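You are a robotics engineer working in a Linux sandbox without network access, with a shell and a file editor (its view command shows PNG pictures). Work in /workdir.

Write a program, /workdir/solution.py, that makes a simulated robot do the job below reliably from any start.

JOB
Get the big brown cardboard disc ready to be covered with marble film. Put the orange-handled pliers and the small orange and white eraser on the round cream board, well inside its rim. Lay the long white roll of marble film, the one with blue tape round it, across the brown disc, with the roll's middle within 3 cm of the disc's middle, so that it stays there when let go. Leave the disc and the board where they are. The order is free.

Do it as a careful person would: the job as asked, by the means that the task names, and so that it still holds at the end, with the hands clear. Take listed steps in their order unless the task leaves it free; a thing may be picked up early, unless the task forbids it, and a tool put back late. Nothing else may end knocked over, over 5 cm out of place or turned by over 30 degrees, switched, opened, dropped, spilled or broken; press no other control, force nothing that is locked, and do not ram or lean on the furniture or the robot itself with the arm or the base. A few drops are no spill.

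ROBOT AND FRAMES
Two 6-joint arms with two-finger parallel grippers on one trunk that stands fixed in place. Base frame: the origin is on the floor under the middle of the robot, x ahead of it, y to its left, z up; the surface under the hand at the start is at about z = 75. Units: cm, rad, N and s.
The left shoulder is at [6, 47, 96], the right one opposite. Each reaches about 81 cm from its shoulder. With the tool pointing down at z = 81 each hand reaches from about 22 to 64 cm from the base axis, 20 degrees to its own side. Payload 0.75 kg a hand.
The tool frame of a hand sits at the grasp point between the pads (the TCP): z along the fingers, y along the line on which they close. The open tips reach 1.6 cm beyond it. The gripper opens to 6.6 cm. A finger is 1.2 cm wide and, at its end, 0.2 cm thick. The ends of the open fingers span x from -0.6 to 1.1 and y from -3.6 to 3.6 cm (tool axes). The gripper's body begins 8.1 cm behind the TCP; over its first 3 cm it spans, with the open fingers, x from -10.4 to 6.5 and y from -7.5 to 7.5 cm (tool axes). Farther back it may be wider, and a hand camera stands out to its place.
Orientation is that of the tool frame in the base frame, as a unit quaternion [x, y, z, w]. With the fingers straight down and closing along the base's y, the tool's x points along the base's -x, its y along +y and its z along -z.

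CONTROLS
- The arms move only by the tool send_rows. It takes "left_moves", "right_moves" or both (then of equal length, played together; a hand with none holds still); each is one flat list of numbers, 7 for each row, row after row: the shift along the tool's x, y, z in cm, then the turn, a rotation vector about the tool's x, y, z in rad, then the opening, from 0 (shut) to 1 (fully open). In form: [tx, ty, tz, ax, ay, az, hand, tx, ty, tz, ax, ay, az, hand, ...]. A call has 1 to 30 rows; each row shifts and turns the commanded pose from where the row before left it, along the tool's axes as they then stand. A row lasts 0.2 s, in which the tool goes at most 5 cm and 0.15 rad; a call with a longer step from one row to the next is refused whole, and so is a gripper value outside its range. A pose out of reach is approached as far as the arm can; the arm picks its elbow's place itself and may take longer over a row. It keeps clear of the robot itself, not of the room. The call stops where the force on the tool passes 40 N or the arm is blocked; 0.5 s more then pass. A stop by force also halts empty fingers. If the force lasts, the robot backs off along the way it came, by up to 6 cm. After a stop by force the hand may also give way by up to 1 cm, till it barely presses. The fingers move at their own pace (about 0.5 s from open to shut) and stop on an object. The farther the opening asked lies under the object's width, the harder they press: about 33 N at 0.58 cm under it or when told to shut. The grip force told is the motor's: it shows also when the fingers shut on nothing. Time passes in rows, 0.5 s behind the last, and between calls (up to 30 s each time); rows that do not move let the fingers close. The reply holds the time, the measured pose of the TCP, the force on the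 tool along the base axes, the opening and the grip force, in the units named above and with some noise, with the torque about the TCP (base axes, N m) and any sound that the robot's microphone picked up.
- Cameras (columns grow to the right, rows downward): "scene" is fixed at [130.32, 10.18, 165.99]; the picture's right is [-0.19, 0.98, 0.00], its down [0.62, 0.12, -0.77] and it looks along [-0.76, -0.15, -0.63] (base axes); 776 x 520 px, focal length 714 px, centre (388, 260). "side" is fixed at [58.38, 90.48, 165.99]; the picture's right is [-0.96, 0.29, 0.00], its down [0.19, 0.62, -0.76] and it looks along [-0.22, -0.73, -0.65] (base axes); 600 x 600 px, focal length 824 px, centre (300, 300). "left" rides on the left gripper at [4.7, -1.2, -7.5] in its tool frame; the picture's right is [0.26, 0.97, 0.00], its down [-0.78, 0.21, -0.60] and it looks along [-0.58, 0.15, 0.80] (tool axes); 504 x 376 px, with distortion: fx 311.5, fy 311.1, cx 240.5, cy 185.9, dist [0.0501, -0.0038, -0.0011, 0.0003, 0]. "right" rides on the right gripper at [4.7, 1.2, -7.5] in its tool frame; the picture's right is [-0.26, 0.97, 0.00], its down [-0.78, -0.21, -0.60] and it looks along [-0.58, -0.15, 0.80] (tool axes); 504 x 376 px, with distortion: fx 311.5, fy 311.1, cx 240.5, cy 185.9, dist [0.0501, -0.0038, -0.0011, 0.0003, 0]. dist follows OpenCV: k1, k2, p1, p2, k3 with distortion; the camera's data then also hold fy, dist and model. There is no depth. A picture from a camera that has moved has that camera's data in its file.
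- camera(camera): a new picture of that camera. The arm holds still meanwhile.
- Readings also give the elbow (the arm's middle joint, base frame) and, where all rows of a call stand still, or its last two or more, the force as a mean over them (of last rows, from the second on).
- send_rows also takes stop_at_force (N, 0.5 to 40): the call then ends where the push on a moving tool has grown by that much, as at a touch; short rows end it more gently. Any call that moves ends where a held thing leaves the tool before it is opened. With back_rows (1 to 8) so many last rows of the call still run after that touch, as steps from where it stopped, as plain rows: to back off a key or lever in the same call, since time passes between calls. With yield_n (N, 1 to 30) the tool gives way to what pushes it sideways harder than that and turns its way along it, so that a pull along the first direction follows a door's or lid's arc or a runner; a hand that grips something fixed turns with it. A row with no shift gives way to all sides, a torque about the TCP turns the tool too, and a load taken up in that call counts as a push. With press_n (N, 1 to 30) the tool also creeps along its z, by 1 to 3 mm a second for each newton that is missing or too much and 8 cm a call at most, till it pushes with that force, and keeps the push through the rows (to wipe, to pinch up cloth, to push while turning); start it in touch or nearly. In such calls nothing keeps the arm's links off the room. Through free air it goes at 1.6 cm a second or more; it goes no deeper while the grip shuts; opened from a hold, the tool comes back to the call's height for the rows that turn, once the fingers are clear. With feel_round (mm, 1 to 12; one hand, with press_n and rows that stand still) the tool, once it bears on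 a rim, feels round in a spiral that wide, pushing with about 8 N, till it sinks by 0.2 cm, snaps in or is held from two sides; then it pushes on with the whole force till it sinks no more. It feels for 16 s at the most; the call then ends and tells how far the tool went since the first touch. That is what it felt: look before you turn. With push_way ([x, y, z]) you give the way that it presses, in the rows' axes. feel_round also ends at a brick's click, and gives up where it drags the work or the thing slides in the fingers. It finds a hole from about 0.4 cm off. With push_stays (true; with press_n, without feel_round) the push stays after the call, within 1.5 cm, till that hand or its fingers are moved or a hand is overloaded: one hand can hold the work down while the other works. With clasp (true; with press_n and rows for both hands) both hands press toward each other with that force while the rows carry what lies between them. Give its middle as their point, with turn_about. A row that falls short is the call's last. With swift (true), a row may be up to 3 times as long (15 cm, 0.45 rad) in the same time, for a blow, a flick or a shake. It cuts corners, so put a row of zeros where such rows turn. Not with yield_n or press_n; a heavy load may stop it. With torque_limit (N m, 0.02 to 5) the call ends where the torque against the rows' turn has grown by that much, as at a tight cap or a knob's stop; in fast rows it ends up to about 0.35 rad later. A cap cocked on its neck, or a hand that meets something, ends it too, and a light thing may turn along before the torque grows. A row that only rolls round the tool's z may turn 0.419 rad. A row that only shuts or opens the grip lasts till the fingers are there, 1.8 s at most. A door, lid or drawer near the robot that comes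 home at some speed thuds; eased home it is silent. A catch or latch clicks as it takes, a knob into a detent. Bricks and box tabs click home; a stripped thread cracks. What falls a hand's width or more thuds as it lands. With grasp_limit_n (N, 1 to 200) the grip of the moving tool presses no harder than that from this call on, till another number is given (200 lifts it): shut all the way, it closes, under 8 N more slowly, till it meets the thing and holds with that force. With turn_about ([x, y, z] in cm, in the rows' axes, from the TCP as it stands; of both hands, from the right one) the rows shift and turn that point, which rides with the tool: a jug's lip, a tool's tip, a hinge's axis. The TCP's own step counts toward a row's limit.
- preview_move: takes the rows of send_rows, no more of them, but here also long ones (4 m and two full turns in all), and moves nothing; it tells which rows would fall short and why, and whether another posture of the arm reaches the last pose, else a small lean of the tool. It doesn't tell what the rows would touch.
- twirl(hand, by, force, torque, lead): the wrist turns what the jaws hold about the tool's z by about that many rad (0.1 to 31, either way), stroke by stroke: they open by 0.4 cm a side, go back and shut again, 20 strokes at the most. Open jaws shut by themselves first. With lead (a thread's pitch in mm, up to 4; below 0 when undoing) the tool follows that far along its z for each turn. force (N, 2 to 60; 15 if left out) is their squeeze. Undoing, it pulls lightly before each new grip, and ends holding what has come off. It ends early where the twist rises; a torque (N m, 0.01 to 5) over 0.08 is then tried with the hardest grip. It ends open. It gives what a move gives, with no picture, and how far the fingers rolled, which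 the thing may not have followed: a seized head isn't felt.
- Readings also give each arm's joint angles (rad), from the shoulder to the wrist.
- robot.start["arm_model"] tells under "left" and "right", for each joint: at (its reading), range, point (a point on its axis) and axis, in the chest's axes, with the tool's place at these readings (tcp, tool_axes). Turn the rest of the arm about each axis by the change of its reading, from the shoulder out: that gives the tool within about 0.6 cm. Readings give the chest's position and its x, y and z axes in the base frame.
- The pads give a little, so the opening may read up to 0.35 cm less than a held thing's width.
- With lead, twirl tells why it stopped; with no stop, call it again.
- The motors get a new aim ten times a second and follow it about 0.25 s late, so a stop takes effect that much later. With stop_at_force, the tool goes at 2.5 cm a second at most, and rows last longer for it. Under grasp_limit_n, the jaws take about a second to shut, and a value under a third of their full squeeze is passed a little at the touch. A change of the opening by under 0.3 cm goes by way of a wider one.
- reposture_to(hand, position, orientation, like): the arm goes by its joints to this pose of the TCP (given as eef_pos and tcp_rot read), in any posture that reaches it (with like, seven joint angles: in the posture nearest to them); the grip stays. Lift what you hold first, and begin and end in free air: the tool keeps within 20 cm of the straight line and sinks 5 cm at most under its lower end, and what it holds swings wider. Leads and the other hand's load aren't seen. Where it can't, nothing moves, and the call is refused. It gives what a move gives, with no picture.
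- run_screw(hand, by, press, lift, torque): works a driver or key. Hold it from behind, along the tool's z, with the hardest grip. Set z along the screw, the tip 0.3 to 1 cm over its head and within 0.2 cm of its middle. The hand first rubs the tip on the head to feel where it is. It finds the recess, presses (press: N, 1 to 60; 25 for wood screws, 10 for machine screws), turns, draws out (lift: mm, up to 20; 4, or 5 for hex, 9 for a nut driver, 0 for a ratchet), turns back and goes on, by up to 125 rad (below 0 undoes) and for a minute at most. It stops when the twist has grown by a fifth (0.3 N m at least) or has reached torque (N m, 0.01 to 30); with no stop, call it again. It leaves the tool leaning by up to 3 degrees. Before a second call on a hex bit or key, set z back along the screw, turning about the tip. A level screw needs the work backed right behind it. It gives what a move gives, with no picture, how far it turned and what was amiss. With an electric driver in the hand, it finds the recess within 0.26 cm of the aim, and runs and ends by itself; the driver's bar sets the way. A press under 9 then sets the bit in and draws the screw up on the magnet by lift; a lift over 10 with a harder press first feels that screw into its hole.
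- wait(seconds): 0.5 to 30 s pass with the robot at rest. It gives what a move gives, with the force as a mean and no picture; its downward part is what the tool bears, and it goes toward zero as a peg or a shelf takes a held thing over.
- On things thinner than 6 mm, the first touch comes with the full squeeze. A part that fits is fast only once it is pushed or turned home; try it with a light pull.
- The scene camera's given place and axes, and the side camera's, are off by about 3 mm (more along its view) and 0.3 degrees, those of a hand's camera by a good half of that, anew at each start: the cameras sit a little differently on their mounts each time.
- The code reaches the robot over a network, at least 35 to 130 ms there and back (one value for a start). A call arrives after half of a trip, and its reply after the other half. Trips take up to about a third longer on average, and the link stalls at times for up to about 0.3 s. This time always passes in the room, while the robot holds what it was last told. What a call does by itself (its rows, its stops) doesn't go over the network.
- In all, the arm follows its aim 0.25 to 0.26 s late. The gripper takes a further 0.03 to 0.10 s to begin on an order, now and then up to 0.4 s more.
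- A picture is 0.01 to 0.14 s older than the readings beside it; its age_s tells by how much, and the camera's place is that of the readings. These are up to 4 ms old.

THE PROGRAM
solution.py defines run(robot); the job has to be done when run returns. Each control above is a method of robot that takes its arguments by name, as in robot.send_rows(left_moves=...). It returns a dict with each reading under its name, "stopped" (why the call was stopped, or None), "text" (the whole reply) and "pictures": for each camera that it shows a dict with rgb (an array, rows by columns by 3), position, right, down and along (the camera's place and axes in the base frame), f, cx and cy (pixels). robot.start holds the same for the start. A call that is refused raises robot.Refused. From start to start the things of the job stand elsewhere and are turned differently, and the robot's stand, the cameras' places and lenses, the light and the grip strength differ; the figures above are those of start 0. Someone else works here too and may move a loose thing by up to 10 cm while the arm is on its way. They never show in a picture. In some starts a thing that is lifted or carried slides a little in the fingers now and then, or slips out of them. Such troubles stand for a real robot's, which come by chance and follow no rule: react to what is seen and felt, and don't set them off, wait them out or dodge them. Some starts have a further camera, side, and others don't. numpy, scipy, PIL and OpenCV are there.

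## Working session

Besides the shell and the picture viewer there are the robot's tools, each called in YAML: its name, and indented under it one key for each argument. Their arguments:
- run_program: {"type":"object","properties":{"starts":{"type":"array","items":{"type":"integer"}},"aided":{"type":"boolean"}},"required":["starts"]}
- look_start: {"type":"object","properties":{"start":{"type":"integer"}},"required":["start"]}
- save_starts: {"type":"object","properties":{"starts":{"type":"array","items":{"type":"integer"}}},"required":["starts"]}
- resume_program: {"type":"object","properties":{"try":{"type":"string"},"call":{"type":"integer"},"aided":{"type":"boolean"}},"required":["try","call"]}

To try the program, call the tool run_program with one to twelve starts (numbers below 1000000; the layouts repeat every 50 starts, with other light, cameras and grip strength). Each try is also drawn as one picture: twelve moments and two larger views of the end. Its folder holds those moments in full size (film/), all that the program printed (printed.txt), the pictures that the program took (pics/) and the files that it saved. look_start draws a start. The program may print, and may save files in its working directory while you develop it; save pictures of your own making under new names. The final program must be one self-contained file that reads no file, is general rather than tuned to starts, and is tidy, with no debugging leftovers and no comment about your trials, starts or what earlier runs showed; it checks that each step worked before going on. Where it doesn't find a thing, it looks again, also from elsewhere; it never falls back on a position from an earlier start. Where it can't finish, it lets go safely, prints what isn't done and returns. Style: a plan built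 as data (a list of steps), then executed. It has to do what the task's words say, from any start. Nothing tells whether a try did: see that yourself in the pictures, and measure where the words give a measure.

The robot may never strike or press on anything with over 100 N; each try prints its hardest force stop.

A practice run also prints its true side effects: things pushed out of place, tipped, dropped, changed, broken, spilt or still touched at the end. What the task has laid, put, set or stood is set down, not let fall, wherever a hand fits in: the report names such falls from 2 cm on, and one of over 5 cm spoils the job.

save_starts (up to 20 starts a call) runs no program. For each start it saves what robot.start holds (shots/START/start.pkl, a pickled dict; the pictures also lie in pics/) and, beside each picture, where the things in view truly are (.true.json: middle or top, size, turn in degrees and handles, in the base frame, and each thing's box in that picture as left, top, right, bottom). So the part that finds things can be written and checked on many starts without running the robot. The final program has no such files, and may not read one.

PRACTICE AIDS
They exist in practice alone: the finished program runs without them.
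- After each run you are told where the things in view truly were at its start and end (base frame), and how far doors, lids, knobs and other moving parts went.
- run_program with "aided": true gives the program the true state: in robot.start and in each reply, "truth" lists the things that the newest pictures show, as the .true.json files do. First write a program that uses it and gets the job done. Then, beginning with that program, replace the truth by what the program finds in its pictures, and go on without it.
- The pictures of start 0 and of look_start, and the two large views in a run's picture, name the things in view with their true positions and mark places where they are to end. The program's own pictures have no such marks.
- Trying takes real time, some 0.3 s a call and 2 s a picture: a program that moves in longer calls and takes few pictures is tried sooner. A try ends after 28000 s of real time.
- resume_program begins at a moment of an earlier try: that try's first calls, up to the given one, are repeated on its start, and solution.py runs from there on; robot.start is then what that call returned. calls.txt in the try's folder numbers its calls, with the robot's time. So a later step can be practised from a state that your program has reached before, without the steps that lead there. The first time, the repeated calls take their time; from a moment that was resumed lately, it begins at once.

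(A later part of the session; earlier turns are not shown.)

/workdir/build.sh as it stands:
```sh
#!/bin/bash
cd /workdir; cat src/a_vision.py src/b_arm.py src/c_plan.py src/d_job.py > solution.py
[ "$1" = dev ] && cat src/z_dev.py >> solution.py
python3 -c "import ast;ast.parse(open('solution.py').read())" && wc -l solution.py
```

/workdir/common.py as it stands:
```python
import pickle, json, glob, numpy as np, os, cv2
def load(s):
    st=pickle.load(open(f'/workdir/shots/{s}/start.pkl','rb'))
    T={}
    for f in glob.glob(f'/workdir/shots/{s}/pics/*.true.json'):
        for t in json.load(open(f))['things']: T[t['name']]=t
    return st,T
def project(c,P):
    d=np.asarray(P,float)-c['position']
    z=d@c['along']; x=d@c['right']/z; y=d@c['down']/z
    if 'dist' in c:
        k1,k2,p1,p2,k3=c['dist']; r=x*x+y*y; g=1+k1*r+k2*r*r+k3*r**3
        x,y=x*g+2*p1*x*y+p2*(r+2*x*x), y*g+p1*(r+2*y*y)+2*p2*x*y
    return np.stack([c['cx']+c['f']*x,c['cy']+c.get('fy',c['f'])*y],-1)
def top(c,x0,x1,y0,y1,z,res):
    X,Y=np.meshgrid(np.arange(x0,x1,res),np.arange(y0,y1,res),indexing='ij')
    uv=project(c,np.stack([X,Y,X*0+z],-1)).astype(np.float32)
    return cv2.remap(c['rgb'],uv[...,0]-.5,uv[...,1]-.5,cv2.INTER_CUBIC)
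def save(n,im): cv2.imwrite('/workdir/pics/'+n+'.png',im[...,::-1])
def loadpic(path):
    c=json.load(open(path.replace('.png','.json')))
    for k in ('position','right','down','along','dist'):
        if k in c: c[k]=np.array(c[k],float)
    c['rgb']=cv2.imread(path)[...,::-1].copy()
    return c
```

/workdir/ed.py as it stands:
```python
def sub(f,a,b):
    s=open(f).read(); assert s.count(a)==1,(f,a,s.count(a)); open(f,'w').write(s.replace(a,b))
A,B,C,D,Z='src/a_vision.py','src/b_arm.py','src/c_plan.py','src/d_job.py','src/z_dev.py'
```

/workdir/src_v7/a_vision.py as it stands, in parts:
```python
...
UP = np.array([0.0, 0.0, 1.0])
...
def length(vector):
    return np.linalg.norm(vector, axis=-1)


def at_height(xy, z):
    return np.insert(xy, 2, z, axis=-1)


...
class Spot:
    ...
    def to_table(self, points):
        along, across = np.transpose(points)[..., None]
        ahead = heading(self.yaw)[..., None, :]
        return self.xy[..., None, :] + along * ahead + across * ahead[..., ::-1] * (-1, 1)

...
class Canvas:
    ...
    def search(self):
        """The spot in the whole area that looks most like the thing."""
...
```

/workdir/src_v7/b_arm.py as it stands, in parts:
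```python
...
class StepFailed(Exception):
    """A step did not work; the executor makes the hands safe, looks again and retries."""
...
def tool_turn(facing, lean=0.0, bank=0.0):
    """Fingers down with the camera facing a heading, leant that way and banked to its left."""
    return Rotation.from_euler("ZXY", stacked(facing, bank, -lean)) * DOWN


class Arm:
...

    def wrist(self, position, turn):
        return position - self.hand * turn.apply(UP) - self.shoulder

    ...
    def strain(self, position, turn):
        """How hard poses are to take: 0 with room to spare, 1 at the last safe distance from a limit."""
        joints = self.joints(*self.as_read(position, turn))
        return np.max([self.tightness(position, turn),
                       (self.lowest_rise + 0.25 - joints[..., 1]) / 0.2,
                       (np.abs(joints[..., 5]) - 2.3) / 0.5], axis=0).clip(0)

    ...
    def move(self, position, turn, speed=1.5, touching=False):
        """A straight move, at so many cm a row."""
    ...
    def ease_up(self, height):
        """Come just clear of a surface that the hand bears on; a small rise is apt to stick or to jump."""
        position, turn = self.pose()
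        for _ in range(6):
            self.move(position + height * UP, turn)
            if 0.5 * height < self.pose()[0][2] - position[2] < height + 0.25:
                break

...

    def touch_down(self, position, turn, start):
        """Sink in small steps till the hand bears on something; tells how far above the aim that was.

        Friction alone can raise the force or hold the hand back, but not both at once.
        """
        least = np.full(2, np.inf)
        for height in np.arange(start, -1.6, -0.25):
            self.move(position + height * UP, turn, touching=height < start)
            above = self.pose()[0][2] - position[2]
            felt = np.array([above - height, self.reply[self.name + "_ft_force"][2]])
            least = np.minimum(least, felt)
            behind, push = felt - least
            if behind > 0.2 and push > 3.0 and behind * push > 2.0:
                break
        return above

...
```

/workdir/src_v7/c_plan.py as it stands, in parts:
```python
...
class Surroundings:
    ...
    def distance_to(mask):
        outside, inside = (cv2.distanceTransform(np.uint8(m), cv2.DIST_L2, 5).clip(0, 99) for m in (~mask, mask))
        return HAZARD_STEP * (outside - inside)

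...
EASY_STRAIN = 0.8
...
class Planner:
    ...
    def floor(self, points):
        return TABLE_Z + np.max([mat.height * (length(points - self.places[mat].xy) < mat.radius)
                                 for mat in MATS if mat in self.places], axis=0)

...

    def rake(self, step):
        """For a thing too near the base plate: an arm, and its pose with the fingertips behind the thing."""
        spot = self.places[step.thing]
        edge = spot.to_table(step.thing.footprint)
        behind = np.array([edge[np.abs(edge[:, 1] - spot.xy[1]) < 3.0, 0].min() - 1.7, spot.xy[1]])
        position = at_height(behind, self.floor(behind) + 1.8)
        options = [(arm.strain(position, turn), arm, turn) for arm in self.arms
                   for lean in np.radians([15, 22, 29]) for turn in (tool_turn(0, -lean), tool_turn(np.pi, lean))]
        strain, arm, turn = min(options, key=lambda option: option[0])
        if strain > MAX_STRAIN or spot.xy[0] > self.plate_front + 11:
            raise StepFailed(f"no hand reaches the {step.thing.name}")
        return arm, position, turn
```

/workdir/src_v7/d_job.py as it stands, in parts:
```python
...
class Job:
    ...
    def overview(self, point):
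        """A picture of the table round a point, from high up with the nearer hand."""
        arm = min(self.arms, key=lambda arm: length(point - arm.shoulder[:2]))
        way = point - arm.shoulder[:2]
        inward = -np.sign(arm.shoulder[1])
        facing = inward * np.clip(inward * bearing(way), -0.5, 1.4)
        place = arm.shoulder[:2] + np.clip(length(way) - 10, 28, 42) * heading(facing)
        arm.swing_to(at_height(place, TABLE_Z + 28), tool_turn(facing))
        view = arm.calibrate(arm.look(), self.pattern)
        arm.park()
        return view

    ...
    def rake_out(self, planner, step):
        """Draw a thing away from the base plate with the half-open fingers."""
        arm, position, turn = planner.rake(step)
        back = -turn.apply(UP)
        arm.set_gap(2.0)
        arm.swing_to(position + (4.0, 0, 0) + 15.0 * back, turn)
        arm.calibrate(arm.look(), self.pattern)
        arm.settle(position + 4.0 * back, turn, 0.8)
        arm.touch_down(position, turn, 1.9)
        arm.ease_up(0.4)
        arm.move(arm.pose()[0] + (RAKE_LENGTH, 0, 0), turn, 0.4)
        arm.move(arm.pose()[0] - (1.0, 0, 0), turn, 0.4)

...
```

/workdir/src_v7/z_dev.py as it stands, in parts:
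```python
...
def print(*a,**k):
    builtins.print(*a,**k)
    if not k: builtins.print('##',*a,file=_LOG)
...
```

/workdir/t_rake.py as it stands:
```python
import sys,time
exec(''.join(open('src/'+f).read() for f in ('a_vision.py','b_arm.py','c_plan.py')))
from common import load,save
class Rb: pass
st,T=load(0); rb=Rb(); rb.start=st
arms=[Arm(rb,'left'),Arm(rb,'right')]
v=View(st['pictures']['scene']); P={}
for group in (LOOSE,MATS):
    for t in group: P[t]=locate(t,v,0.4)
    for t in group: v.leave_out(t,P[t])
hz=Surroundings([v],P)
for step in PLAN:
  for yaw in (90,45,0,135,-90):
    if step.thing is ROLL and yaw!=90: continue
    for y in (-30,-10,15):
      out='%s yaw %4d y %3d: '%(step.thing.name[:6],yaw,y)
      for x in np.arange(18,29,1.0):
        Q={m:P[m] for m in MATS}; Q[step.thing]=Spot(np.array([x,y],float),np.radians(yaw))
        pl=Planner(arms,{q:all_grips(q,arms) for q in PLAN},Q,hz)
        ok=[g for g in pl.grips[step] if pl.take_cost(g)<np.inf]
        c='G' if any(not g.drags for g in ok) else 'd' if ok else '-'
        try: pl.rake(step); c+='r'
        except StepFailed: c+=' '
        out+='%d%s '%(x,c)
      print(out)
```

```bash
cd /workdir && head -12 runs/007_start0/printed.txt | cut -c1-200; grep survey runs/007_start0/log.txt | head -5 | cut -c1-140; echo; python3 - <<'E'
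import glob,re,numpy as np
n=0
for f in sorted(glob.glob('/workdir/runs/*/log.txt')):
    L=open(f).read().split('\n'); prev=None; acted=None; between=[]
    for l in L:
        if l.startswith('##'): between.append(l)
        if l.startswith('survey'):
            cur={k:np.array([float(x),float(y)]) for k,x,y in re.findall(r'(pliers|eraser|film ro|brown d|cream b) \(([-\d.]+), ([-\d.]+)\)',l)}
            if prev:
                for k in cur:
                    if k in prev and np.linalg.norm(cur[k]-prev[k])>3:
                        own=any(b.startswith('## '+k[:6]) for b in between); miss=any('did not show' in b for b in between)
                        if not own or miss: print(f.split('/')[3],k,prev[k],'->',cur[k],'(own target)' if own else ''); n+=1
            prev=cur; between=[]
print(n)
E
```

```text
pliers onto the cream board: right hand, from (34.7, -15.7) at 91 deg to (27.8, 17.2) at 90 deg
Looking again, because the pliers is no longer where it was seen.
pliers onto the cream board: right hand, from (34.7, -15.7) at 91 deg to (27.8, 17.1) at 90 deg
Looking again, because the pliers is no longer where it was seen.
eraser onto the cream board: right hand, from (39.0, -10.9) at 89 deg to (28.5, 14.1) at 75 deg
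Looking again, because a finger met something beside the eraser.
eraser onto the cream board: right hand, from (38.8, -10.9) at 90 deg to (28.4, 13.4) at 75 deg
Looking again, because a finger met something beside the eraser.
pliers onto the cream board: right hand, from (35.2, -15.0) at 91 deg to (27.8, 17.2) at 90 deg
pliers onto the cream board: left hand, from (28.6, 17.4) at 91 deg to (29.9, 42.2) at 90 deg
eraser onto the cream board: right hand, from (39.3, -10.7) at 89 deg to (28.0, 2.0) at 89 deg
film roll onto the brown disc: right hand, from (59.1, -11.2) at 90 deg to (34.2, -15.3) at 88 deg
survey pliers (34.7, -15.7) at 91 deg m0.95 | eraser (38.9, -10.9) at 90 deg m0.86 | film ro (59.0, -11.2) at 90 deg m0.85 | brown d (34.7, 
survey pliers (34.7, -15.7) at 91 deg m0.95 | eraser (38.9, -10.9) at 90 deg m0.86 | film ro (59.1, -11.2) at 90 deg m0.85 | brown d (34.7, 
survey pliers (34.7, -15.7) at 91 deg m0.95 | eraser (39.0, -10.9) at 89 deg m0.85 | film ro (59.1, -11.2) at 90 deg m0.85 | brown d (34.7, 
survey pliers (34.9, -15.3) at 91 deg m0.95 | eraser (38.8, -10.9) at 90 deg m0.84 | film ro (59.1, -11.2) at 90 deg m0.85 | brown d (34.7, 
survey pliers (35.2, -15.0) at 91 deg m0.96 | eraser (38.9, -10.8) at 85 deg m0.85 | film ro (59.1, -11.2) at 90 deg m0.85 | brown d (34.7, 

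007_start0 cream b [30.1 18.8] -> [27.8 42.2] 
008_start24 pliers [ 31. -21.] -> [ 27.2 -20.9] 
008_start5 pliers [ 36.5 -20.1] -> [ 32.9 -17.7] 
008_start5 pliers [ 32.9 -17.7] -> [ 33.5 -12.4] 
010_start10 cream b [25.4 11.7] -> [21.2 11.6] 
010_start10 cream b [21.2 11.6] -> [25.3 11.7] 
010_start10 pliers [25.2 11.2] -> [31.6 11.2] 
010_start10 cream b [25.4 11.7] -> [22.  11.6] 
010_start10 eraser [30.2 12.4] -> [23.2 11.1] 
010_start10 cream b [22.  11.6] -> [25.5 11.6] 
010_start10 pliers [24.7 10.1] -> [30.7 10. ] 
010_start10 cream b [25.5 11.6] -> [21.3 11.2] 
010_start10 eraser [29.  11.2] -> [24.2  6.9] 
010_start10 cream b [21.3 11.2] -> [25.5 11.7] 
010_start10 eraser [24.1  7. ] -> [27.8 13.1] 
010_start10 cream b [25.5 11.6] -> [20.9 10.8] 
010_start10 eraser [27.8 13.1] -> [25.6  9.1] 
010_start10 cream b [21.4 10.8] -> [25.5 11.4] 
010_start10 cream b [25.5 11.4] -> [21.3 10.7] 
010_start10 cream b [21.3 10.7] -> [25.6 11.5] 
010_start10 cream b [25.6 11.5] -> [20.4 11.1] 
010_start10 eraser [29.9  8. ] -> [28.8 17.7] 
010_start10 cream b [22.5 11.5] -> [18.5  9.9] 
010_start10 pliers [25.4 15.8] -> [26.7 23.4] 
010_start7 eraser [30.  18.6] -> [ 52.9 -48.5] 
015_start83 cream b [26.5 13.9] -> [23.7 16.2] 
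018_start60 cream b [26.1 12.4] -> [26.1 15.6] 
018_start60 cream b [26.1 15.6] -> [26.2 12.6] 
018_start69 eraser [34.5  6.6] -> [30.2 11.8] (own target)
29
```

```bash
cd /workdir && python3 - <<'E'
import glob,re,numpy as np
from common import load
names={'pliers':'pliers','eraser':'eraser','film ro':'taped marble film roll','brown d':'cardboard disc','cream b':'cream board disc'}
TT={s:load(s)[1] for s in range(50)}
n=m=0
for f in sorted(glob.glob('/workdir/runs/*/log.txt')):
    s=int(f.split('/')[3].split('start')[1]); txt=open(f).read()
    if 'resumed' in txt: continue
    L=[l for l in txt.split('\n') if l.startswith('survey')]
    if not L: continue
    m+=1
    cur={k:np.array([float(x),float(y)]) for k,x,y in re.findall(r'(pliers|eraser|film ro|brown d|cream b) \(([-\d.]+), ([-\d.]+)\)',L[0])}
    for k,p in cur.items():
        t=TT[s%50].get(names[k])
        if t and np.linalg.norm(p-t['centre'][:2])>3: print(f.split('/')[3],k,t['centre'][:2],p); n+=1
print(n,m)
E
grep -h "Looking again" runs/0[12]*/printed.txt | sed 's/row [0-9]*//; s/left\|right/X/g' | cut -c1-120 | sort | uniq -c | sort -rn; grep -l "did not show\|no longer" runs/0[12]*/printed.txt
```

```text
0 119
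     40 Looking again, because the X arm was stopped: stopped in  (X hand): the held thing X the tool; the commanded pose is now
     31 Looking again, because there is no room for the fingers beside the eraser.
     30 Looking again, because there is no room for the fingers beside the pliers.
     12 Looking again, because not everything was found.
      9 Looking again, because a finger met something beside the pliers.
      8 Looking again, because the eraser is no longer where it was seen.
      6 Looking again, because no hand reaches the eraser.
      3 Looking again, because the fingers missed the eraser.
      3 Looking again, because the X arm was stopped: stopped in  (X hand): the force on the tool passed its limit at 40 N (the 
      2 Looking again, because the pliers is no longer where it was seen.
      2 Looking again, because a finger met something beside the eraser.
      1 Looking again, because there is no room for the eraser.
      1 Looking again, because the fingers missed the pliers.
      1 Looking again, because the film roll is no longer where it was seen.
      1 Looking again, because the eraser did not show at the expected place.
      1 Looking again, because the X arm was stopped: stopped in  (X hand): the force on the tool passed its limit at 53 N (the 
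      1 Looking again, because the X arm was stopped: stopped in  (X hand): the force on the tool passed its limit at 45 N (the 
      1 Looking again, because no hand reaches the film roll.
runs/010_start10/printed.txt
runs/010_start7/printed.txt
runs/012_start76/printed.txt
runs/018_start69/printed.txt
```

```bash
cd /workdir && grep -l resumed runs/*/log.txt; grep -n "survey" runs/007_start0/log.txt | cut -c1-200 | sed -n '7,14p'; grep -n "scene" runs/007_start0/calls.txt | sed -n '1,40p' | cut -c1-100; sed -n 12,20p runs/007_start0/printed.txt; grep -n "rake" src_v*/d_job.py | head
```

```text
runs/015_start83/log.txt
runs/016_start83/log.txt
166:survey pliers (29.6, 41.4) at 92 deg m0.97 | eraser (39.3, -10.7) at 89 deg m0.96 | film ro (59.1, -11.2) at 90 deg m0.85 | brown d (34.7, -15.1) at -0 deg m0.86 | cream b (27.7, 42.2) at 0 deg m0
212:survey pliers (29.6, 41.4) at 92 deg m0.97 | eraser (28.3, 3.8) at 269 deg m1.00 | film ro (59.1, -11.2) at 90 deg m0.85 | brown d (34.2, -15.3) at -0 deg m0.86 | cream b (27.7, 42.2) at 1 deg m0.
248:survey pliers (29.6, 41.4) at 92 deg m0.97 | eraser (28.3, 3.8) at 269 deg m1.00 | film ro (58.3, -11.4) at 89 deg m0.86 | brown d (34.2, -15.4) at -0 deg m0.86 | cream b (27.8, 42.2) at 1 deg m0.
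281:survey pliers (29.6, 41.4) at 92 deg m0.97 | eraser (28.3, 3.8) at 269 deg m1.00 | film ro (59.5, -11.2) at 90 deg m0.85 | brown d (34.2, -15.3) at -0 deg m0.86 | cream b (27.8, 42.2) at 2 deg m0.
296:survey pliers (29.6, 41.4) at 92 deg m0.97 | eraser (19.9, 7.8) at 265 deg m0.90 | film ro (59.5, -11.2) at 90 deg m0.85 | brown d (34.2, -15.3) at -0 deg m0.86 | cream b (27.8, 42.2) at 2 deg m0.
298:survey pliers (29.6, 41.4) at 92 deg m0.97 | eraser (19.9, 7.8) at 265 deg m0.89 | film ro (59.5, -11.2) at 90 deg m0.85 | brown d (34.2, -15.4) at -0 deg m0.86 | cream b (27.8, 42.2) at 2 deg m0.
329:survey pliers (29.6, 41.4) at 92 deg m0.97 | eraser (19.9, 7.7) at 266 deg m0.89 | film ro (57.7, -10.9) at 90 deg m0.86 | brown d (34.2, -15.4) at 0 deg m0.86 | cream b (27.8, 42.2) at 1 deg m0.9
367:survey pliers (29.6, 41.4) at 92 deg m0.97 | eraser (19.9, 7.8) at 265 deg m0.89 | film ro (58.1, -10.8) at 90 deg m0.86 | brown d (34.2, -15.3) at -0 deg m0.86 | cream b (27.7, 42.2) at 1 deg m0.
film roll onto the brown disc: right hand, from (59.1, -11.2) at 90 deg to (34.2, -15.3) at 88 deg
Looking again, because the right arm was stopped: stopped in row 6 (right hand): the force on the tool passed its limit at 40 N (the readings are from after the stop); the commanded pose is now the measured one.
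film roll onto the brown disc: right hand, from (58.3, -11.4) at 89 deg to (34.2, -15.4) at 88 deg
Looking again, because the right arm was stopped: stopped in row 5 (right hand): the held thing left the tool; the commanded pose is now the measured one.
eraser onto the cream board: left hand, from (28.3, 3.8) at 269 deg to (23.3, 38.9) at 300 deg
Looking again, because the eraser is no longer where it was seen.
Looking again, because no hand reaches the eraser.
film roll onto the brown disc: right hand, from (59.5, -11.2) at 90 deg to (34.2, -15.4) at 88 deg
Looking again, because the right arm was stopped: stopped in row 4 (right hand): the force on the tool passed its limit at 40 N (the readings are from after the stop); the commanded pose is now the measured one.
src_v2/d_job.py:165:    def rake_out(self, planner, step):
src_v2/d_job.py:167:        arm, position, turn = planner.rake(step)
src_v2/d_job.py:203:            self.rake_out(planner, step)
src_v3/d_job.py:208:    def rake_out(self, planner, step):
src_v3/d_job.py:210:        arm, position, turn = planner.rake(step)
src_v3/d_job.py:239:            self.rake_out(planner, step)
src_v4/d_job.py:211:    def rake_out(self, planner, step):
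src_v4/d_job.py:213:        arm, position, turn = planner.rake(step)
src_v4/d_job.py:242:            self.rake_out(planner, step)
src_v5/d_job.py:212:    def rake_out(self, planner, step):
```

```bash
cd /workdir && sed -n 281,298p runs/007_start0/log.txt | cut -c1-150; head -3 runs/007_start0/calls.txt; grep -n "camera" runs/007_start0/calls.txt | sed -n '28,75p' | cut -c1-90
```

```text
survey pliers (29.6, 41.4) at 92 deg m0.97 | eraser (28.3, 3.8) at 269 deg m1.00 | film ro (59.5, -11.2) at 90 deg m0.85 | brown d (34.2, -15.3) at -0
plan left along 0.0 flip 0 lean 0 bank 0 lift 1.9 cost 5.3 (28.3, 3.8) at 269 deg (25.8, 21.3) at 284 deg (23.3, 38.9) at 300 deg
## eraser onto the cream board: left hand, from (28.3, 3.8) at 269 deg to (23.3, 38.9) at 300 deg
  gap 6.6 -> 6.57 0.1 F [ 0.8  2.6 -1.1]
    m l t358.5 [28.25  3.55 86.6 ] err [ 0.32 -0.19  0.06] [-0.1  0.2 -0.3] F [ 0.6 -3.8  5.3] gap 6.57
  look [-0.72  5.29  4.8 ] [-1.01  0.63  0.26]
    m l t359.6 [28.25  3.55 86.6 ] err [ 0.02  0.05 -0.24] [0.  0.3 0.3] F [ 2.  -4.6  3.9] gap 6.57
  look [-0.67  5.24  4.93] [-1.02  0.68  0.23]
  recheck eraser (27.9, 3.9) at 268 deg [-0.32  0.07] -0.6 m0.96
    m l t361.6 [27.93  3.62 81.1 ] err [ 0.1  -0.08  0.28] [-0.3 -0.2  0.3] F [ 1.6 -2.5  7.1] gap 6.57
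  NO FIX
  look [-0.67  5.24  4.93] [-1.02  0.68  0.23]
## Looking again, because the eraser is no longer where it was seen.
    m l t363.6 [28.03  3.54 84.38] err [-0.06 -0.22 -0.45] [ 0.1  0.1 -0.4] F [ 0.1  0.2 -9.5] gap 6.57
    m l t365.6 [28.01  3.58 93.38] err [-0.04 -0.    0.07] [ 0.1  0.2 -0.2] F [ 0.3 -1.2 -8. ] gap 6.57
survey pliers (29.6, 41.4) at 92 deg m0.97 | eraser (19.9, 7.8) at 265 deg m0.90 | film ro (59.5, -11.2) at 90 deg m0.85 | brown d (34.2, -15.3) at -0
## Looking again, because no hand reaches the eraser.
survey pliers (29.6, 41.4) at 92 deg m0.97 | eraser (19.9, 7.8) at 265 deg m0.89 | film ro (59.5, -11.2) at 90 deg m0.85 | brown d (34.2, -15.4) at -0
1 4.7 s send_rows
2 8.8 s send_rows
3 8.9 s camera
195:195 273.5 s camera
199:199 276.7 s camera
200:200 277.2 s camera
202:202 279.5 s camera
203:203 279.9 s camera
227:227 310.7 s camera
231:231 320.2 s camera
235:235 323.1 s camera
236:236 323.5 s camera
238:238 325.8 s camera
239:239 326.2 s camera
259:259 351.2 s camera
263:263 358.6 s camera
265:265 359.6 s camera
267:267 361.7 s camera
271:271 368.0 s camera
272:272 370.6 s camera
276:276 380.4 s camera
278:278 381.6 s camera
279:279 382.1 s camera
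281:281 384.4 s camera
282:282 384.8 s camera
302:302 408.8 s camera
306:306 418.5 s camera
309:309 420.5 s camera
310:310 421.0 s camera
312:312 423.3 s camera
313:313 423.7 s camera
340:340 456.4 s camera
341:341 458.8 s camera
342:342 461.4 s camera
346:346 470.9 s camera
350:350 473.8 s camera
351:351 474.2 s camera
353:353 476.6 s camera
354:354 477.0 s camera
392:392 518.0 s camera
396:396 527.8 s camera
398:398 529.1 s camera
399:399 529.5 s camera
401:401 532.0 s camera
402:402 532.4 s camera
433:433 573.6 s camera
434:434 576.5 s camera
435:435 579.6 s camera
436:436 582.4 s camera
437:437 585.2 s camera
438:438 588.1 s camera
```

```bash
cd /workdir && python3 - <<'E'
from ed import *
sub(B,'''    def touch_down(self, position, turn, start):
        """Sink in small steps till the hand bears on something; tells how far above the aim that was.
''','''    def touch_down(self, position, turn, start, back=UP):
        """Sink in small steps till the hand bears on something; tells how far above the aim that was.
''')
sub(B,"self.move(position + height * UP, turn, touching=height < start)","self.move(position + height * back / back[2], turn, touching=height < start)")
s=open(C).read(); i=s.index("    def rake(self, step):")
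s=s[:i]+'''    def rake(self, step):
        """For a thing too near the base plate: an arm, and its pose with the fingertips behind the thing."""
        spot = self.places[step.thing]
        edge = spot.to_table(step.thing.footprint)
        near_side = edge[np.abs(edge[:, 1] - spot.xy[1]) < 3.0, 0].min()
        for room, arm in product((1.7, 1.1, 0.5), sorted(self.arms, key=lambda arm: arm.distance_to(spot.xy))):
            behind = np.array([near_side - room, spot.xy[1]])
            position, turn = at_height(behind, self.floor(behind) + 1.7), tool_turn(0, np.radians(-29))
            if arm.strain(position, turn) < EASY_STRAIN and spot.xy[0] < self.plate_front + 11:
                return arm, position, turn
        raise StepFailed(f"no hand reaches the {step.thing.name}")
'''
open(C,'w').write(s)
sub(B,'''    def wrist(self, position, turn):''','''    def distance_to(self, point):
        return length(point - self.shoulder[:2])

    def wrist(self, position, turn):''')
sub(D,"arm = min(self.arms, key=lambda arm: length(point - arm.shoulder[:2]))","arm = min(self.arms, key=lambda arm: arm.distance_to(point))")
sub(D,"arm.touch_down(position, turn, 1.9)\n        arm.ease_up(0.4)","arm.touch_down(position, turn, 1.9, back)\n        arm.ease_up(0.4)")
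E
python3 t_rake.py | sed -n '1,3p;16,18p;31,33p'; ./build.sh dev
```

```text
pliers yaw   90 y -30: 18-  19-  20-  21-  22-  23-r 24Gr 25Gr 26Gr 27Gr 28Gr 
pliers yaw   90 y -10: 18-  19-  20-  21-  22-  23-r 24Gr 25Gr 26Gr 27Gr 28Gr 
pliers yaw   90 y  15: 18-  19-  20-  21-  22-  23-r 24Gr 25Gr 26Gr 27Gr 28Gr 
eraser yaw   90 y -30: 18-  19-  20-  21-r 22-r 23-r 24Gr 25Gr 26Gr 27Gr 28Gr 
eraser yaw   90 y -10: 18-  19-  20-  21-r 22-r 23-r 24Gr 25Gr 26Gr 27Gr 28Gr 
eraser yaw   90 y  15: 18-  19-  20-  21-r 22-r 23-r 24Gr 25Gr 26Gr 27Gr 28Gr 
film r yaw   90 y -30: 18-  19-  20-  21-  22-r 23Gr 24Gr 25Gr 26Gr 27Gr 28Gr 
film r yaw   90 y -10: 18-  19-  20-  21-  22-r 23Gr 24Gr 25Gr 26Gr 27Gr 28Gr 
film r yaw   90 y  15: 18-  19-  20-  21-  22-r 23Gr 24Gr 25Gr 26Gr 27Gr 28Gr 
1389 solution.py
```

resume_program:
  try: "007_start0"
  call: 271

```text
start 0: the program ran to its end; ended at 1857 s after 966 calls; force stops 2, the hardest at 40 N; side effects: cream disc was pushed out of place; picture: runs/029_start0/film.png
truly, at the start (base frame, cm): eraser middle [40.3, -10.5, 75.9], turned -90.0 degrees; cream board top [31.3, 17.2, 75.2], turned 89.0 degrees; pliers middle [35.1, -15.0, 76.0], turned -90.0 degrees; taped marble film roll middle [60.0, -10.9, 77.1], turned -90.0 degrees; brown cardboard disc top [36.0, -15.0, 75.3], turned -90.0 degrees; pliers handle middle [37.5, -12.9, 76.0], turned to -0.0 degrees (shut 0.0, open 22.0); cardboard disc middle [36.0, -15.0, 75.2], turned -90.0 degrees; cream board disc middle [31.4, 19.3, 75.1], turned 89.0 degrees; glue gun stand middle [54.3, -39.3, 76.6], turned to -0.0 degrees (shut 0.0, open 135.0)
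truly, at the end (base frame, cm): eraser middle [21.1, 6.0, 75.6], turned -91.0 degrees; cream board top [28.6, 40.5, 75.2], turned 81.0 degrees; pliers middle [29.8, 41.9, 75.9], turned -89.0 degrees; taped marble film roll middle [60.4, -10.9, 77.1], turned -90.0 degrees; brown cardboard disc top [35.6, -14.9, 75.3], turned -90.0 degrees; cardboard disc middle [35.6, -14.9, 75.2], turned -90.0 degrees; cream board disc middle [29.0, 42.5, 75.1], turned 81.0 degrees; pliers handle middle [32.2, 44.0, 75.8], turned to -0.0 degrees (shut 0.0, open 22.0)
truly, parts that move: pliers handle turns from 0 (shut) to 22 (open) degrees: -0 at the start, -0 to -0 on the way, -0 at the end; glue gun stand turns from 0 (shut) to 135 (open) degrees: -0 at the start, -0 to -0 on the way, -0 at the end; glue gun trigger turns from 0 (shut) to 16 (open) degrees: -0 at the start, -0 to -0 on the way, -0 at the end
eraser onto the cream board: no grip takes it at (19.9, 6.7) at 85 deg
eraser onto the cream board: no grip takes it at (20.0, 6.8) at 83 deg
eraser onto the cream board: no grip takes it at (19.9, 6.8) at 82 deg
eraser onto the cream board: no grip takes it at (19.9, 6.7) at 83 deg
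eraser onto the cream board: no grip takes it at (19.9, 6.7) at 84 deg
eraser onto the cream board: no grip takes it at (19.9, 6.7) at 85 deg
eraser onto the cream board: no grip takes it at (19.9, 6.7) at 87 deg
eraser onto the cream board: no grip takes it at (19.9, 6.7) at 84 deg
eraser onto the cream board: no grip takes it at (19.9, 6.7) at 82 deg
eraser onto the cream board: no grip takes it at (19.9, 6.7) at 87 deg
eraser onto the cream board: no grip takes it at (19.9, 6.7) at 85 deg
eraser onto the cream board: no grip takes it at (20.0, 6.7) at 84 deg
eraser onto the cream board: no grip takes it at (19.9, 6.8) at 84 deg
eraser onto the cream board: no grip takes it at (19.9, 6.7) at 84 deg
eraser onto the cream board: no grip takes it at (19.9, 6.8) at 85 deg
eraser onto the cream board: no grip takes it at (20.0, 6.7) at 85 deg
eraser onto the cream board: no grip takes it at (20.0, 6.8) at 84 deg
eraser onto the cream board: no grip takes it at (20.0, 6.7) at 83 deg
eraser onto the cream board: no grip takes it at (19.9, 6.8) at 82 deg
eraser onto the cream board: no grip takes it at (19.9, 6.8) at 87 deg
eraser onto the cream board: no grip takes it at (19.9, 6.8) at 86 deg
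eraser onto the cream board: no grip takes it at (19.9, 6.8) at 86 deg
eraser onto the cream board: no grip takes it at (19.9, 6.7) at 86 deg
eraser onto the cream board: no grip takes it at (19.9, 6.7) at 84 deg
eraser onto the cream board: no grip takes it at (19.9, 6.8) at 85 deg
eraser onto the cream board: no grip takes it at (19.9, 6.7) at 84 deg
eraser onto the cream board: no grip takes it at (19.9, 6.7) at 86 deg
eraser onto the cream board: no grip takes it at (19.9, 6.8) at 84 deg
eraser onto the cream board: no grip takes it at (19.9, 6.8) at 84 deg
eraser onto the cream board: no grip takes it at (19.9, 6.8) at 85 deg
eraser onto the cream board: no grip takes it at (19.9, 6.7) at 84 deg
eraser onto the cream board: no grip takes it at (19.9, 6.7) at 84 deg
Not done: eraser onto the cream board.
Not done: film roll onto the brown disc.
```

```bash
cd /workdir; sed -n 1,48p runs/029_start0/log.txt | cut -c1-170; grep -c "stopped" runs/029_start0/printed.txt; grep -n "40 N\|limit" runs/007_start0/printed.txt | cut -c1-120; ls runs/029_start0/pics | head; ls runs/029_start0/film
```

```text
resumed ['stopped', 'text', 'time', 'left_eef_pos', 'left_tcp_rot', 'left_ft_force', 'left_ft_torque', 'left_finger_gap', 'left_grasp_force', 'left_joint angles', 'left_e
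  look [1.38 5.17 2.9 ] [-1.88  0.8  -0.03]
  look [-0.59 -1.72 -4.9 ] [-0.32 -0.89 -0.01]
survey pliers (29.6, 41.4) at 92 deg m0.97 | eraser (19.9, 6.7) at 85 deg m0.88 | film ro (59.5, -11.2) at 90 deg m0.85 | brown d (34.2, -15.3) at 0 deg m0.86 | cream b (
## eraser onto the cream board: no grip takes it at (19.9, 6.7) at 85 deg
  gap 2.0 -> 1.96 0.1 F [  1.8 -11.4   3.5]
  look [-2.06  3.42  3.03] [-1.81  0.3   0.53]
    m l t382.8 [18.79  6.7  80.2 ] err [ 0.03 -0.02  0.04] [-0.2  0.1  0.2] F [ 2.3 -1.9  5.1] gap 1.96
    m l t383.8 [17.9  6.7 78.6] err [ 0.02 -0.03 -0.03] [0.3 0.1 0.1] F [ 3.4 -2.1  4.7] gap 1.96
    T l t384.5 [17.76  6.7  78.35] err [-0.01  0.08 -0.17] [0.1 0.1 0.2] F [ 3.4 -4.3  4.2] gap 1.96
    T l t385.3 [17.62  6.7  78.1 ] err [-0.06  0.07 -0.08] [-0.1 -0.   0.2] F [ 2.7 -3.5  4.9] gap 1.96
    T l t386.1 [17.48  6.7  77.85] err [-0.07 -0.02  0.02] [-0.3 -0.1  0.3] F [ 2.9 -2.7  6.1] gap 1.96
    T l t386.8 [17.35  6.7  77.6 ] err [ 0.06 -0.01  0.25] [-0.3 -0.1  0.3] F [ 1.7 -3.2  5.3] gap 1.96
    T l t387.6 [17.21  6.7  77.35] err [0.19 0.   0.48] [-0.2 -0.1  0.2] F [ 1.6 -0.3  5.1] gap 1.96
    T l t388.4 [17.07  6.7  77.1 ] err [0.31 0.02 0.72] [-0.2 -0.1  0.2] F [ 1.8 -1.5  5.5] gap 1.96
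    T l t389.1 [16.93  6.7  76.85] err [0.45 0.04 0.93] [-0.2 -0.1  0.2] F [ 1.6 -0.1  4.7] gap 1.96
    T l t389.9 [16.79  6.7  76.6 ] err [0.58 0.05 1.16] [-0.2 -0.   0.2] F [1.2 0.3 4.7] gap 1.96
    T l t390.6 [16.65  6.7  76.35] err [0.7  0.05 1.4 ] [-0.2 -0.   0.2] F [1.2 0.1 4.5] gap 1.96
    T l t391.4 [16.51  6.7  76.1 ] err [0.83 0.06 1.63] [-0.1 -0.   0.2] F [1.7 0.5 4.6] gap 1.96
    T l t392.1 [16.38  6.7  75.85] err [0.97 0.06 1.87] [-0.1 -0.   0.2] F [1.  1.  3.4] gap 1.96
    T l t392.9 [16.24  6.7  75.6 ] err [1.1  0.07 2.11] [-0.1 -0.   0.2] F [0.5 0.2 4.8] gap 1.96
    T l t393.7 [16.1   6.7  75.35] err [1.23 0.07 2.34] [-0.1 -0.   0.2] F [0.3 0.5 4.2] gap 1.96
  touch 0.99
    m l t394.4 [17.33  6.77 78.09] err [0.84 0.25 1.9 ] [ 0.6  1.  -0.1] F [-1.4  0.7 -8.2] gap 1.96
    m l t395.4 [17.33  6.77 78.09] err [ 0.63 -0.39  1.23] [-1.  -1.   0.2] F [ 2.3 -2.8  5.2] gap 1.96
    m l t396.2 [17.33  6.77 78.09] err [ 0.39 -0.15  0.73] [-0.6 -1.   0.1] F [ 1.6 -0.5  5.3] gap 1.96
    m l t396.9 [17.33  6.77 78.09] err [ 0.37 -0.14  0.7 ] [-0.6 -1.   0.1] F [ 1.3 -0.3  4.6] gap 1.96
    m l t397.7 [17.33  6.77 78.09] err [ 0.36 -0.13  0.69] [-0.6 -1.   0.1] F [0.6 0.6 5.2] gap 1.96
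    m l t398.4 [17.33  6.77 78.09] err [ 0.37 -0.14  0.67] [-0.6 -1.   0.1] F [0.  0.  4.8] gap 1.96
    m l t402.6 [24.7   6.63 78.76] err [-0.21 -0.88  0.93] [-1.5 -0.2 -0. ] F [-11.2  14.2   3.5] gap 1.96
    m l t403.8 [23.49  5.75 79.69] err [ 0.12 -0.15  0.23] [-0.4  0.2 -0. ] F [ 6.9 -9.8 -8.7] gap 1.96
    m l t405.5 [23.61  5.6  82.92] err [ 0.05 -0.39  0.06] [-0.2  0.1 -0.4] F [ 1.9 -3.1 -8.9] gap 1.96
    m l t407.3 [27.02  5.64 91.03] err [-0.18 -0.47 -0.05] [-0.   1.  -0.4] F [-0.6 -1.  -8. ] gap 1.96
survey pliers (29.6, 41.5) at 91 deg m0.97 | eraser (20.0, 6.8) at 83 deg m0.88 | film ro (59.5, -11.2) at 89 deg m0.85 | brown d (34.2, -15.3) at 0 deg m0.86 | cream b (
## eraser onto the cream board: no grip takes it at (20.0, 6.8) at 83 deg
  gap 2.0 -> 1.96 0.1 F [ 1.5 -9.1  3.2]
  look [-1.5   3.59  2.9 ] [-1.75  0.13  0.78]
    m l t424.1 [18.82  6.75 80.2 ] err [0.07 1.67 0.27] [ 1.8 -0.  -0. ] F [ 3.5 -5.2  2.4] gap 1.96
    m l t425.3 [18.82  6.75 80.2 ] err [-0.02 -0.17  0.62] [-0.4 -0.2  0.3] F [-5.3 11.3  4.8] gap 1.96
    m l t426.1 [18.82  6.75 80.2 ] err [ 0.05 -0.23  0.57] [-0.5 -0.2  0.2] F [-7.6 12.6  3. ] gap 1.96
    m l t427.0 [17.93  6.75 78.6 ] err [0.15 0.09 0.64] [-0.5 -0.5 -0.3] F [ 1.9 -2.1  5.9] gap 1.96
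    T l t427.8 [17.79  6.75 78.35] err [ 0.09 -0.03  0.61] [-0.7 -0.4 -0.1] F [-0.1  2.2  4.6] gap 1.96
    T l t428.6 [17.66  6.75 78.1 ] err [ 0.2  -0.17  0.74] [-1.  -0.6  0.2] F [ 2.5 -3.2  5.9] gap 1.96
    T l t429.3 [17.52  6.75 77.85] err [ 0.2  -0.16  0.75] [-1.  -0.6  0.2] F [ 1.6 -2.7  5.1] gap 1.96
    T l t430.1 [17.38  6.75 77.6 ] err [ 0.18 -0.21  0.79] [-1.  -0.6  0.2] F [ 1.7 -1.7  5.3] gap 1.96
    T l t430.8 [17.24  6.75 77.35] err [ 0.25 -0.17  0.9 ] [-1.  -0.6  0.3] F [ 2.1 -1.3  5.6] gap 1.96
    T l t431.6 [17.1   6.75 77.1 ] err [ 0.38 -0.16  1.14] [-1.  -0.6  0.2] F [ 2.  -0.5  5.4] gap 1.96
    T l t432.4 [16.96  6.75 76.85] err [ 0.5  -0.15  1.37] [-1.  -0.6  0.2] F [ 1.2 -0.1  5.7] gap 1.96
0
13:Looking again, because the right arm was stopped: stopped in row 6 (right hand): the force on the tool passed its lim
20:Looking again, because the right arm was stopped: stopped in row 4 (right hand): the force on the tool passed its lim
22:Looking again, because the right arm was stopped: stopped in row 3 (right hand): the force on the tool passed its lim
26:Looking again, because the right arm was stopped: stopped in row 4 (right hand): the force on the tool passed its lim
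1017_scene.json
1017_scene.png
1020_left.json
1020_left.png
1047_scene.json
1047_scene.png
1050_left.json
1050_left.png
1077_scene.json
1077_scene.png
00_0s.png
01_83s.png
02_219s.png
03_371s.png
04_589s.png
05_773s.png
06_908s.png
07_1279s.png
08_1422s.png
09_1565s.png
10_1759s.png
11_1857s.png
```

```bash
cd /workdir && cat src/x_exp4.py; cat runs/027_start46/printed.txt | head -5 | cut -c1-400
```

```text
def run(robot):
    arm = Arm(robot, "right")
    p0, R0 = arm.reading()
    first = True
    for facing, lean, bank, gap in [(90,0,0,5.6),(90,0,0,4.2),(90,0,10,5.6),(90,0,20,5.6),(90,0,30,5.6),(90,0,-20,5.6),
                                    (45,0,0,6.6),(45,-10,0,6.6),(45,-20,0,6.6),(45,-30,0,6.6),(0,0,0,6.6),(0,-20,0,6.6),(0,15,0,6.6)]:
        R = tool_turn(*np.radians([facing, lean, bank]))
        P = [np.array([34., -36, 90]), np.array([30., -36, 77])] + [np.array([29.0 - 0.4 * k, -36, 77]) for k in range(28)]
        rows = [[*R0.inv().apply(P[0] - p0), *(R0.inv() * R).as_rotvec(), gap / 6.6]]
        rows += [[*R.inv().apply(b - a), 0, 0, 0, gap / 6.6] for a, b in zip(P, P[1:])]
        r = robot.preview_move(right_moves=[float(v) for row in rows for v in row])
        print(facing, lean, bank, gap, '->', r["text"][:420 if first else 260].replace("\n", " "))
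        first = False
90 0 0 5.6 -> right hand would fall short: row 18, 19, 20, 21, 22, 23, 24, 25, 26, 27, 28, 29, 30 (row 18: the arm would meet the robot's body; short by 0.5 cm and 0.0 rad; no clear posture reaches the last pose from here)
90 0 0 4.2 -> right hand would fall short: row 18, 19, 20, 21, 22, 23, 24, 25, 26, 27, 28, 29, 30 (row 18: the arm would meet the robot's body; short by 0.5 cm and 0.0 rad; no clear posture reaches the last pose from here)
90 0 10 5.6 -> right hand would fall short: row 21, 22, 23, 24, 25, 26, 27, 28, 29, 30 (row 21: the arm would meet the robot's body; short by 0.6 cm and 0.0 rad; no clear posture reaches the last pose from here)
90 0 20 5.6 -> right hand would fall short: row 22, 23, 24, 25, 26, 27, 28, 29, 30 (row 22: the arm would meet the robot's body; short by 0.3 cm and 0.0 rad; no clear posture reaches the last pose from here)
90 0 30 5.6 -> right hand would fall short: row 23, 24, 25, 26, 27, 28, 29, 30 (row 23: the arm would meet the robot's body; short by 0.4 cm and 0.0 rad; no clear posture reaches the last pose from here)
```

```bash
cd /workdir && cat > src/x_exp5.py <<'E'


import re
def run(robot):
    for gap in (0.0, 3.6):
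        r = robot.send_rows(left_moves=[0,0,0,0,0,0,gap/6.6])
        p0, R0 = np.array(r["left_eef_pos"]), Rotation.from_quat(r["left_tcp_rot"])
        cases = [(0,-10,0),(0,-20,0),(0,-29,0),(0,-36,0),(180,20,0),(180,29,0),(180,38,0),(-90,0,0),(-90,0,15),(-90,0,25),(-90,0,35),(-90,0,-15),(-90,0,-25),(-90,0,-35)] if gap==0 else [(-90,0,0),(-90,0,15),(-90,0,-15),(-90,20,0)]
        for facing, lean, bank in cases:
            R = tool_turn(*np.radians([facing, lean, bank]))
            tips = R.apply(list(product((-0.6,1.1),(-gap/2-.2,gap/2+.2),[1.6])))
            z = 75.2 - tips[:,2].min()
            P = [np.array([32., 6, 92]), np.array([28., 6, z])] + [np.array([24.5 - 0.3 * k, 6, z]) for k in range(28)]
            rows = [[*R0.inv().apply(P[0] - p0), *(R0.inv() * R).as_rotvec(), gap / 6.6]]
            rows += [[*R.inv().apply(b - a), 0, 0, 0, gap / 6.6] for a, b in zip(P, P[1:])]
            t = robot.preview_move(left_moves=[float(v) for row in rows for v in row])["text"]
            m = re.search(r"\(row (\d+): ([^;]*); short by ([\d.]+)", t)
            if m:
                x = P[int(m[1])-1][0] + float(m[3])
                print('gap',gap,'facing',facing,'lean',lean,'bank',bank,'z %.1f row %s limit %.1f outer tip %.1f'%(z,m[1],x,x+tips[:,0].max()), m[2][:40])
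            else: print(gap,facing,lean,bank,t[:80])
E
cat src/a_vision.py src/x_exp5.py > /tmp/e.py; sed -n '/^def stacked/,/^class Arm/p' src/b_arm.py | sed '$d' > /tmp/t.py; (cat src/a_vision.py; echo; echo "DOWN = Rotation.from_quat([0, 1, 0, 0])"; cat /tmp/t.py src/x_exp5.py) > solution.py; python3 -c "import ast;ast.parse(open('solution.py').read())"
```

```text
(no output)
```

resume_program:
  try: "007_start0"
  call: 271

```text
start 0: the program ran to its end; ended at 371 s after 20 calls; force stops 0; side effects: cream disc was pushed out of place; picture: runs/030_start0/film.png
truly, at the start (base frame, cm): eraser middle [40.3, -10.5, 75.9], turned -90.0 degrees; cream board top [31.3, 17.2, 75.2], turned 89.0 degrees; pliers middle [35.1, -15.0, 76.0], turned -90.0 degrees; taped marble film roll middle [60.0, -10.9, 77.1], turned -90.0 degrees; brown cardboard disc top [36.0, -15.0, 75.3], turned -90.0 degrees; pliers handle middle [37.5, -12.9, 76.0], turned to -0.0 degrees (shut 0.0, open 22.0); cardboard disc middle [36.0, -15.0, 75.2], turned -90.0 degrees; cream board disc middle [31.4, 19.3, 75.1], turned 89.0 degrees; glue gun stand middle [54.3, -39.3, 76.6], turned to -0.0 degrees (shut 0.0, open 135.0)
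truly, at the end (base frame, cm): eraser middle [21.1, 6.0, 75.6], turned -91.0 degrees; cream board top [28.6, 40.5, 75.2], turned 81.0 degrees; pliers middle [29.8, 41.9, 75.9], turned -89.0 degrees; taped marble film roll middle [60.4, -10.9, 77.1], turned -90.0 degrees; brown cardboard disc top [35.6, -14.9, 75.3], turned -90.0 degrees; cardboard disc middle [35.6, -14.9, 75.2], turned -90.0 degrees; cream board disc middle [29.0, 42.5, 75.1], turned 81.0 degrees; pliers handle middle [32.2, 44.0, 75.8], turned to -0.0 degrees (shut 0.0, open 22.0)
truly, parts that move: pliers handle turns from 0 (shut) to 22 (open) degrees: -0 at the start, -0 to -0 on the way, -0 at the end; glue gun stand turns from 0 (shut) to 135 (open) degrees: -0 at the start, -0 to -0 on the way, -0 at the end
gap 0.0 facing 0 lean -10 bank 0 z 76.9 row 21 limit 19.7 outer tip 20.0 the arm would meet the robot's body
gap 0.0 facing 0 lean -20 bank 0 z 76.9 row 23 limit 19.0 outer tip 19.0 the arm would meet the robot's body
gap 0.0 facing 0 lean -29 bank 0 z 76.9 row 22 limit 19.1 outer tip 18.8 the arm would meet the robot's body
gap 0.0 facing 0 lean -36 bank 0 z 76.8 row 22 limit 19.3 outer tip 18.8 the arm would meet the robot's body
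gap 0.0 facing 180 lean 20 bank 0 z 77.1 row 25 limit 18.4 outer tip 18.9 the arm would meet the robot's body
gap 0.0 facing 180 lean 29 bank 0 z 77.1 row 24 limit 18.6 outer tip 18.8 the arm would meet the robot's body
gap 0.0 facing 180 lean 38 bank 0 z 77.1 row 23 limit 18.9 outer tip 18.8 the arm would meet the robot's body
gap 0.0 facing -90 lean 0 bank 0 z 76.8 row 18 limit 20.3 outer tip 20.5 the arm would meet the robot's body
gap 0.0 facing -90 lean 0 bank 15 z 76.8 row 3 limit 27.1 outer tip 27.7 the arm would meet the robot's body
gap 0.0 facing -90 lean 0 bank 25 z 76.7 row 2 limit 29.0 outer tip 29.9 the arm would meet the robot's body
gap 0.0 facing -90 lean 0 bank 35 z 76.6 row 2 limit 31.2 outer tip 32.3 the arm would meet the robot's body
gap 0.0 facing -90 lean 0 bank -15 z 76.8 row 23 limit 19.0 outer tip 18.8 the arm would meet the robot's body
gap 0.0 facing -90 lean 0 bank -25 z 76.7 row 25 limit 18.4 outer tip 17.9 the arm would meet the robot's body
gap 0.0 facing -90 lean 0 bank -35 z 76.6 row 24 limit 18.6 outer tip 17.8 the arm would meet the robot's body
gap 3.6 facing -90 lean 0 bank 0 z 76.8 row 12 limit 22.3 outer tip 24.3 the arm would meet the robot's body
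gap 3.6 facing -90 lean 0 bank 15 z 77.3 row 3 limit 27.0 outer tip 29.3 the arm would meet the robot's body
gap 3.6 facing -90 lean 0 bank -15 z 77.3 row 16 limit 21.0 outer tip 22.5 the arm would meet the robot's body
gap 3.6 facing -90 lean 20 bank 0 z 77.1 row 12 limit 22.3 outer tip 24.3 the arm would meet the robot's body
```

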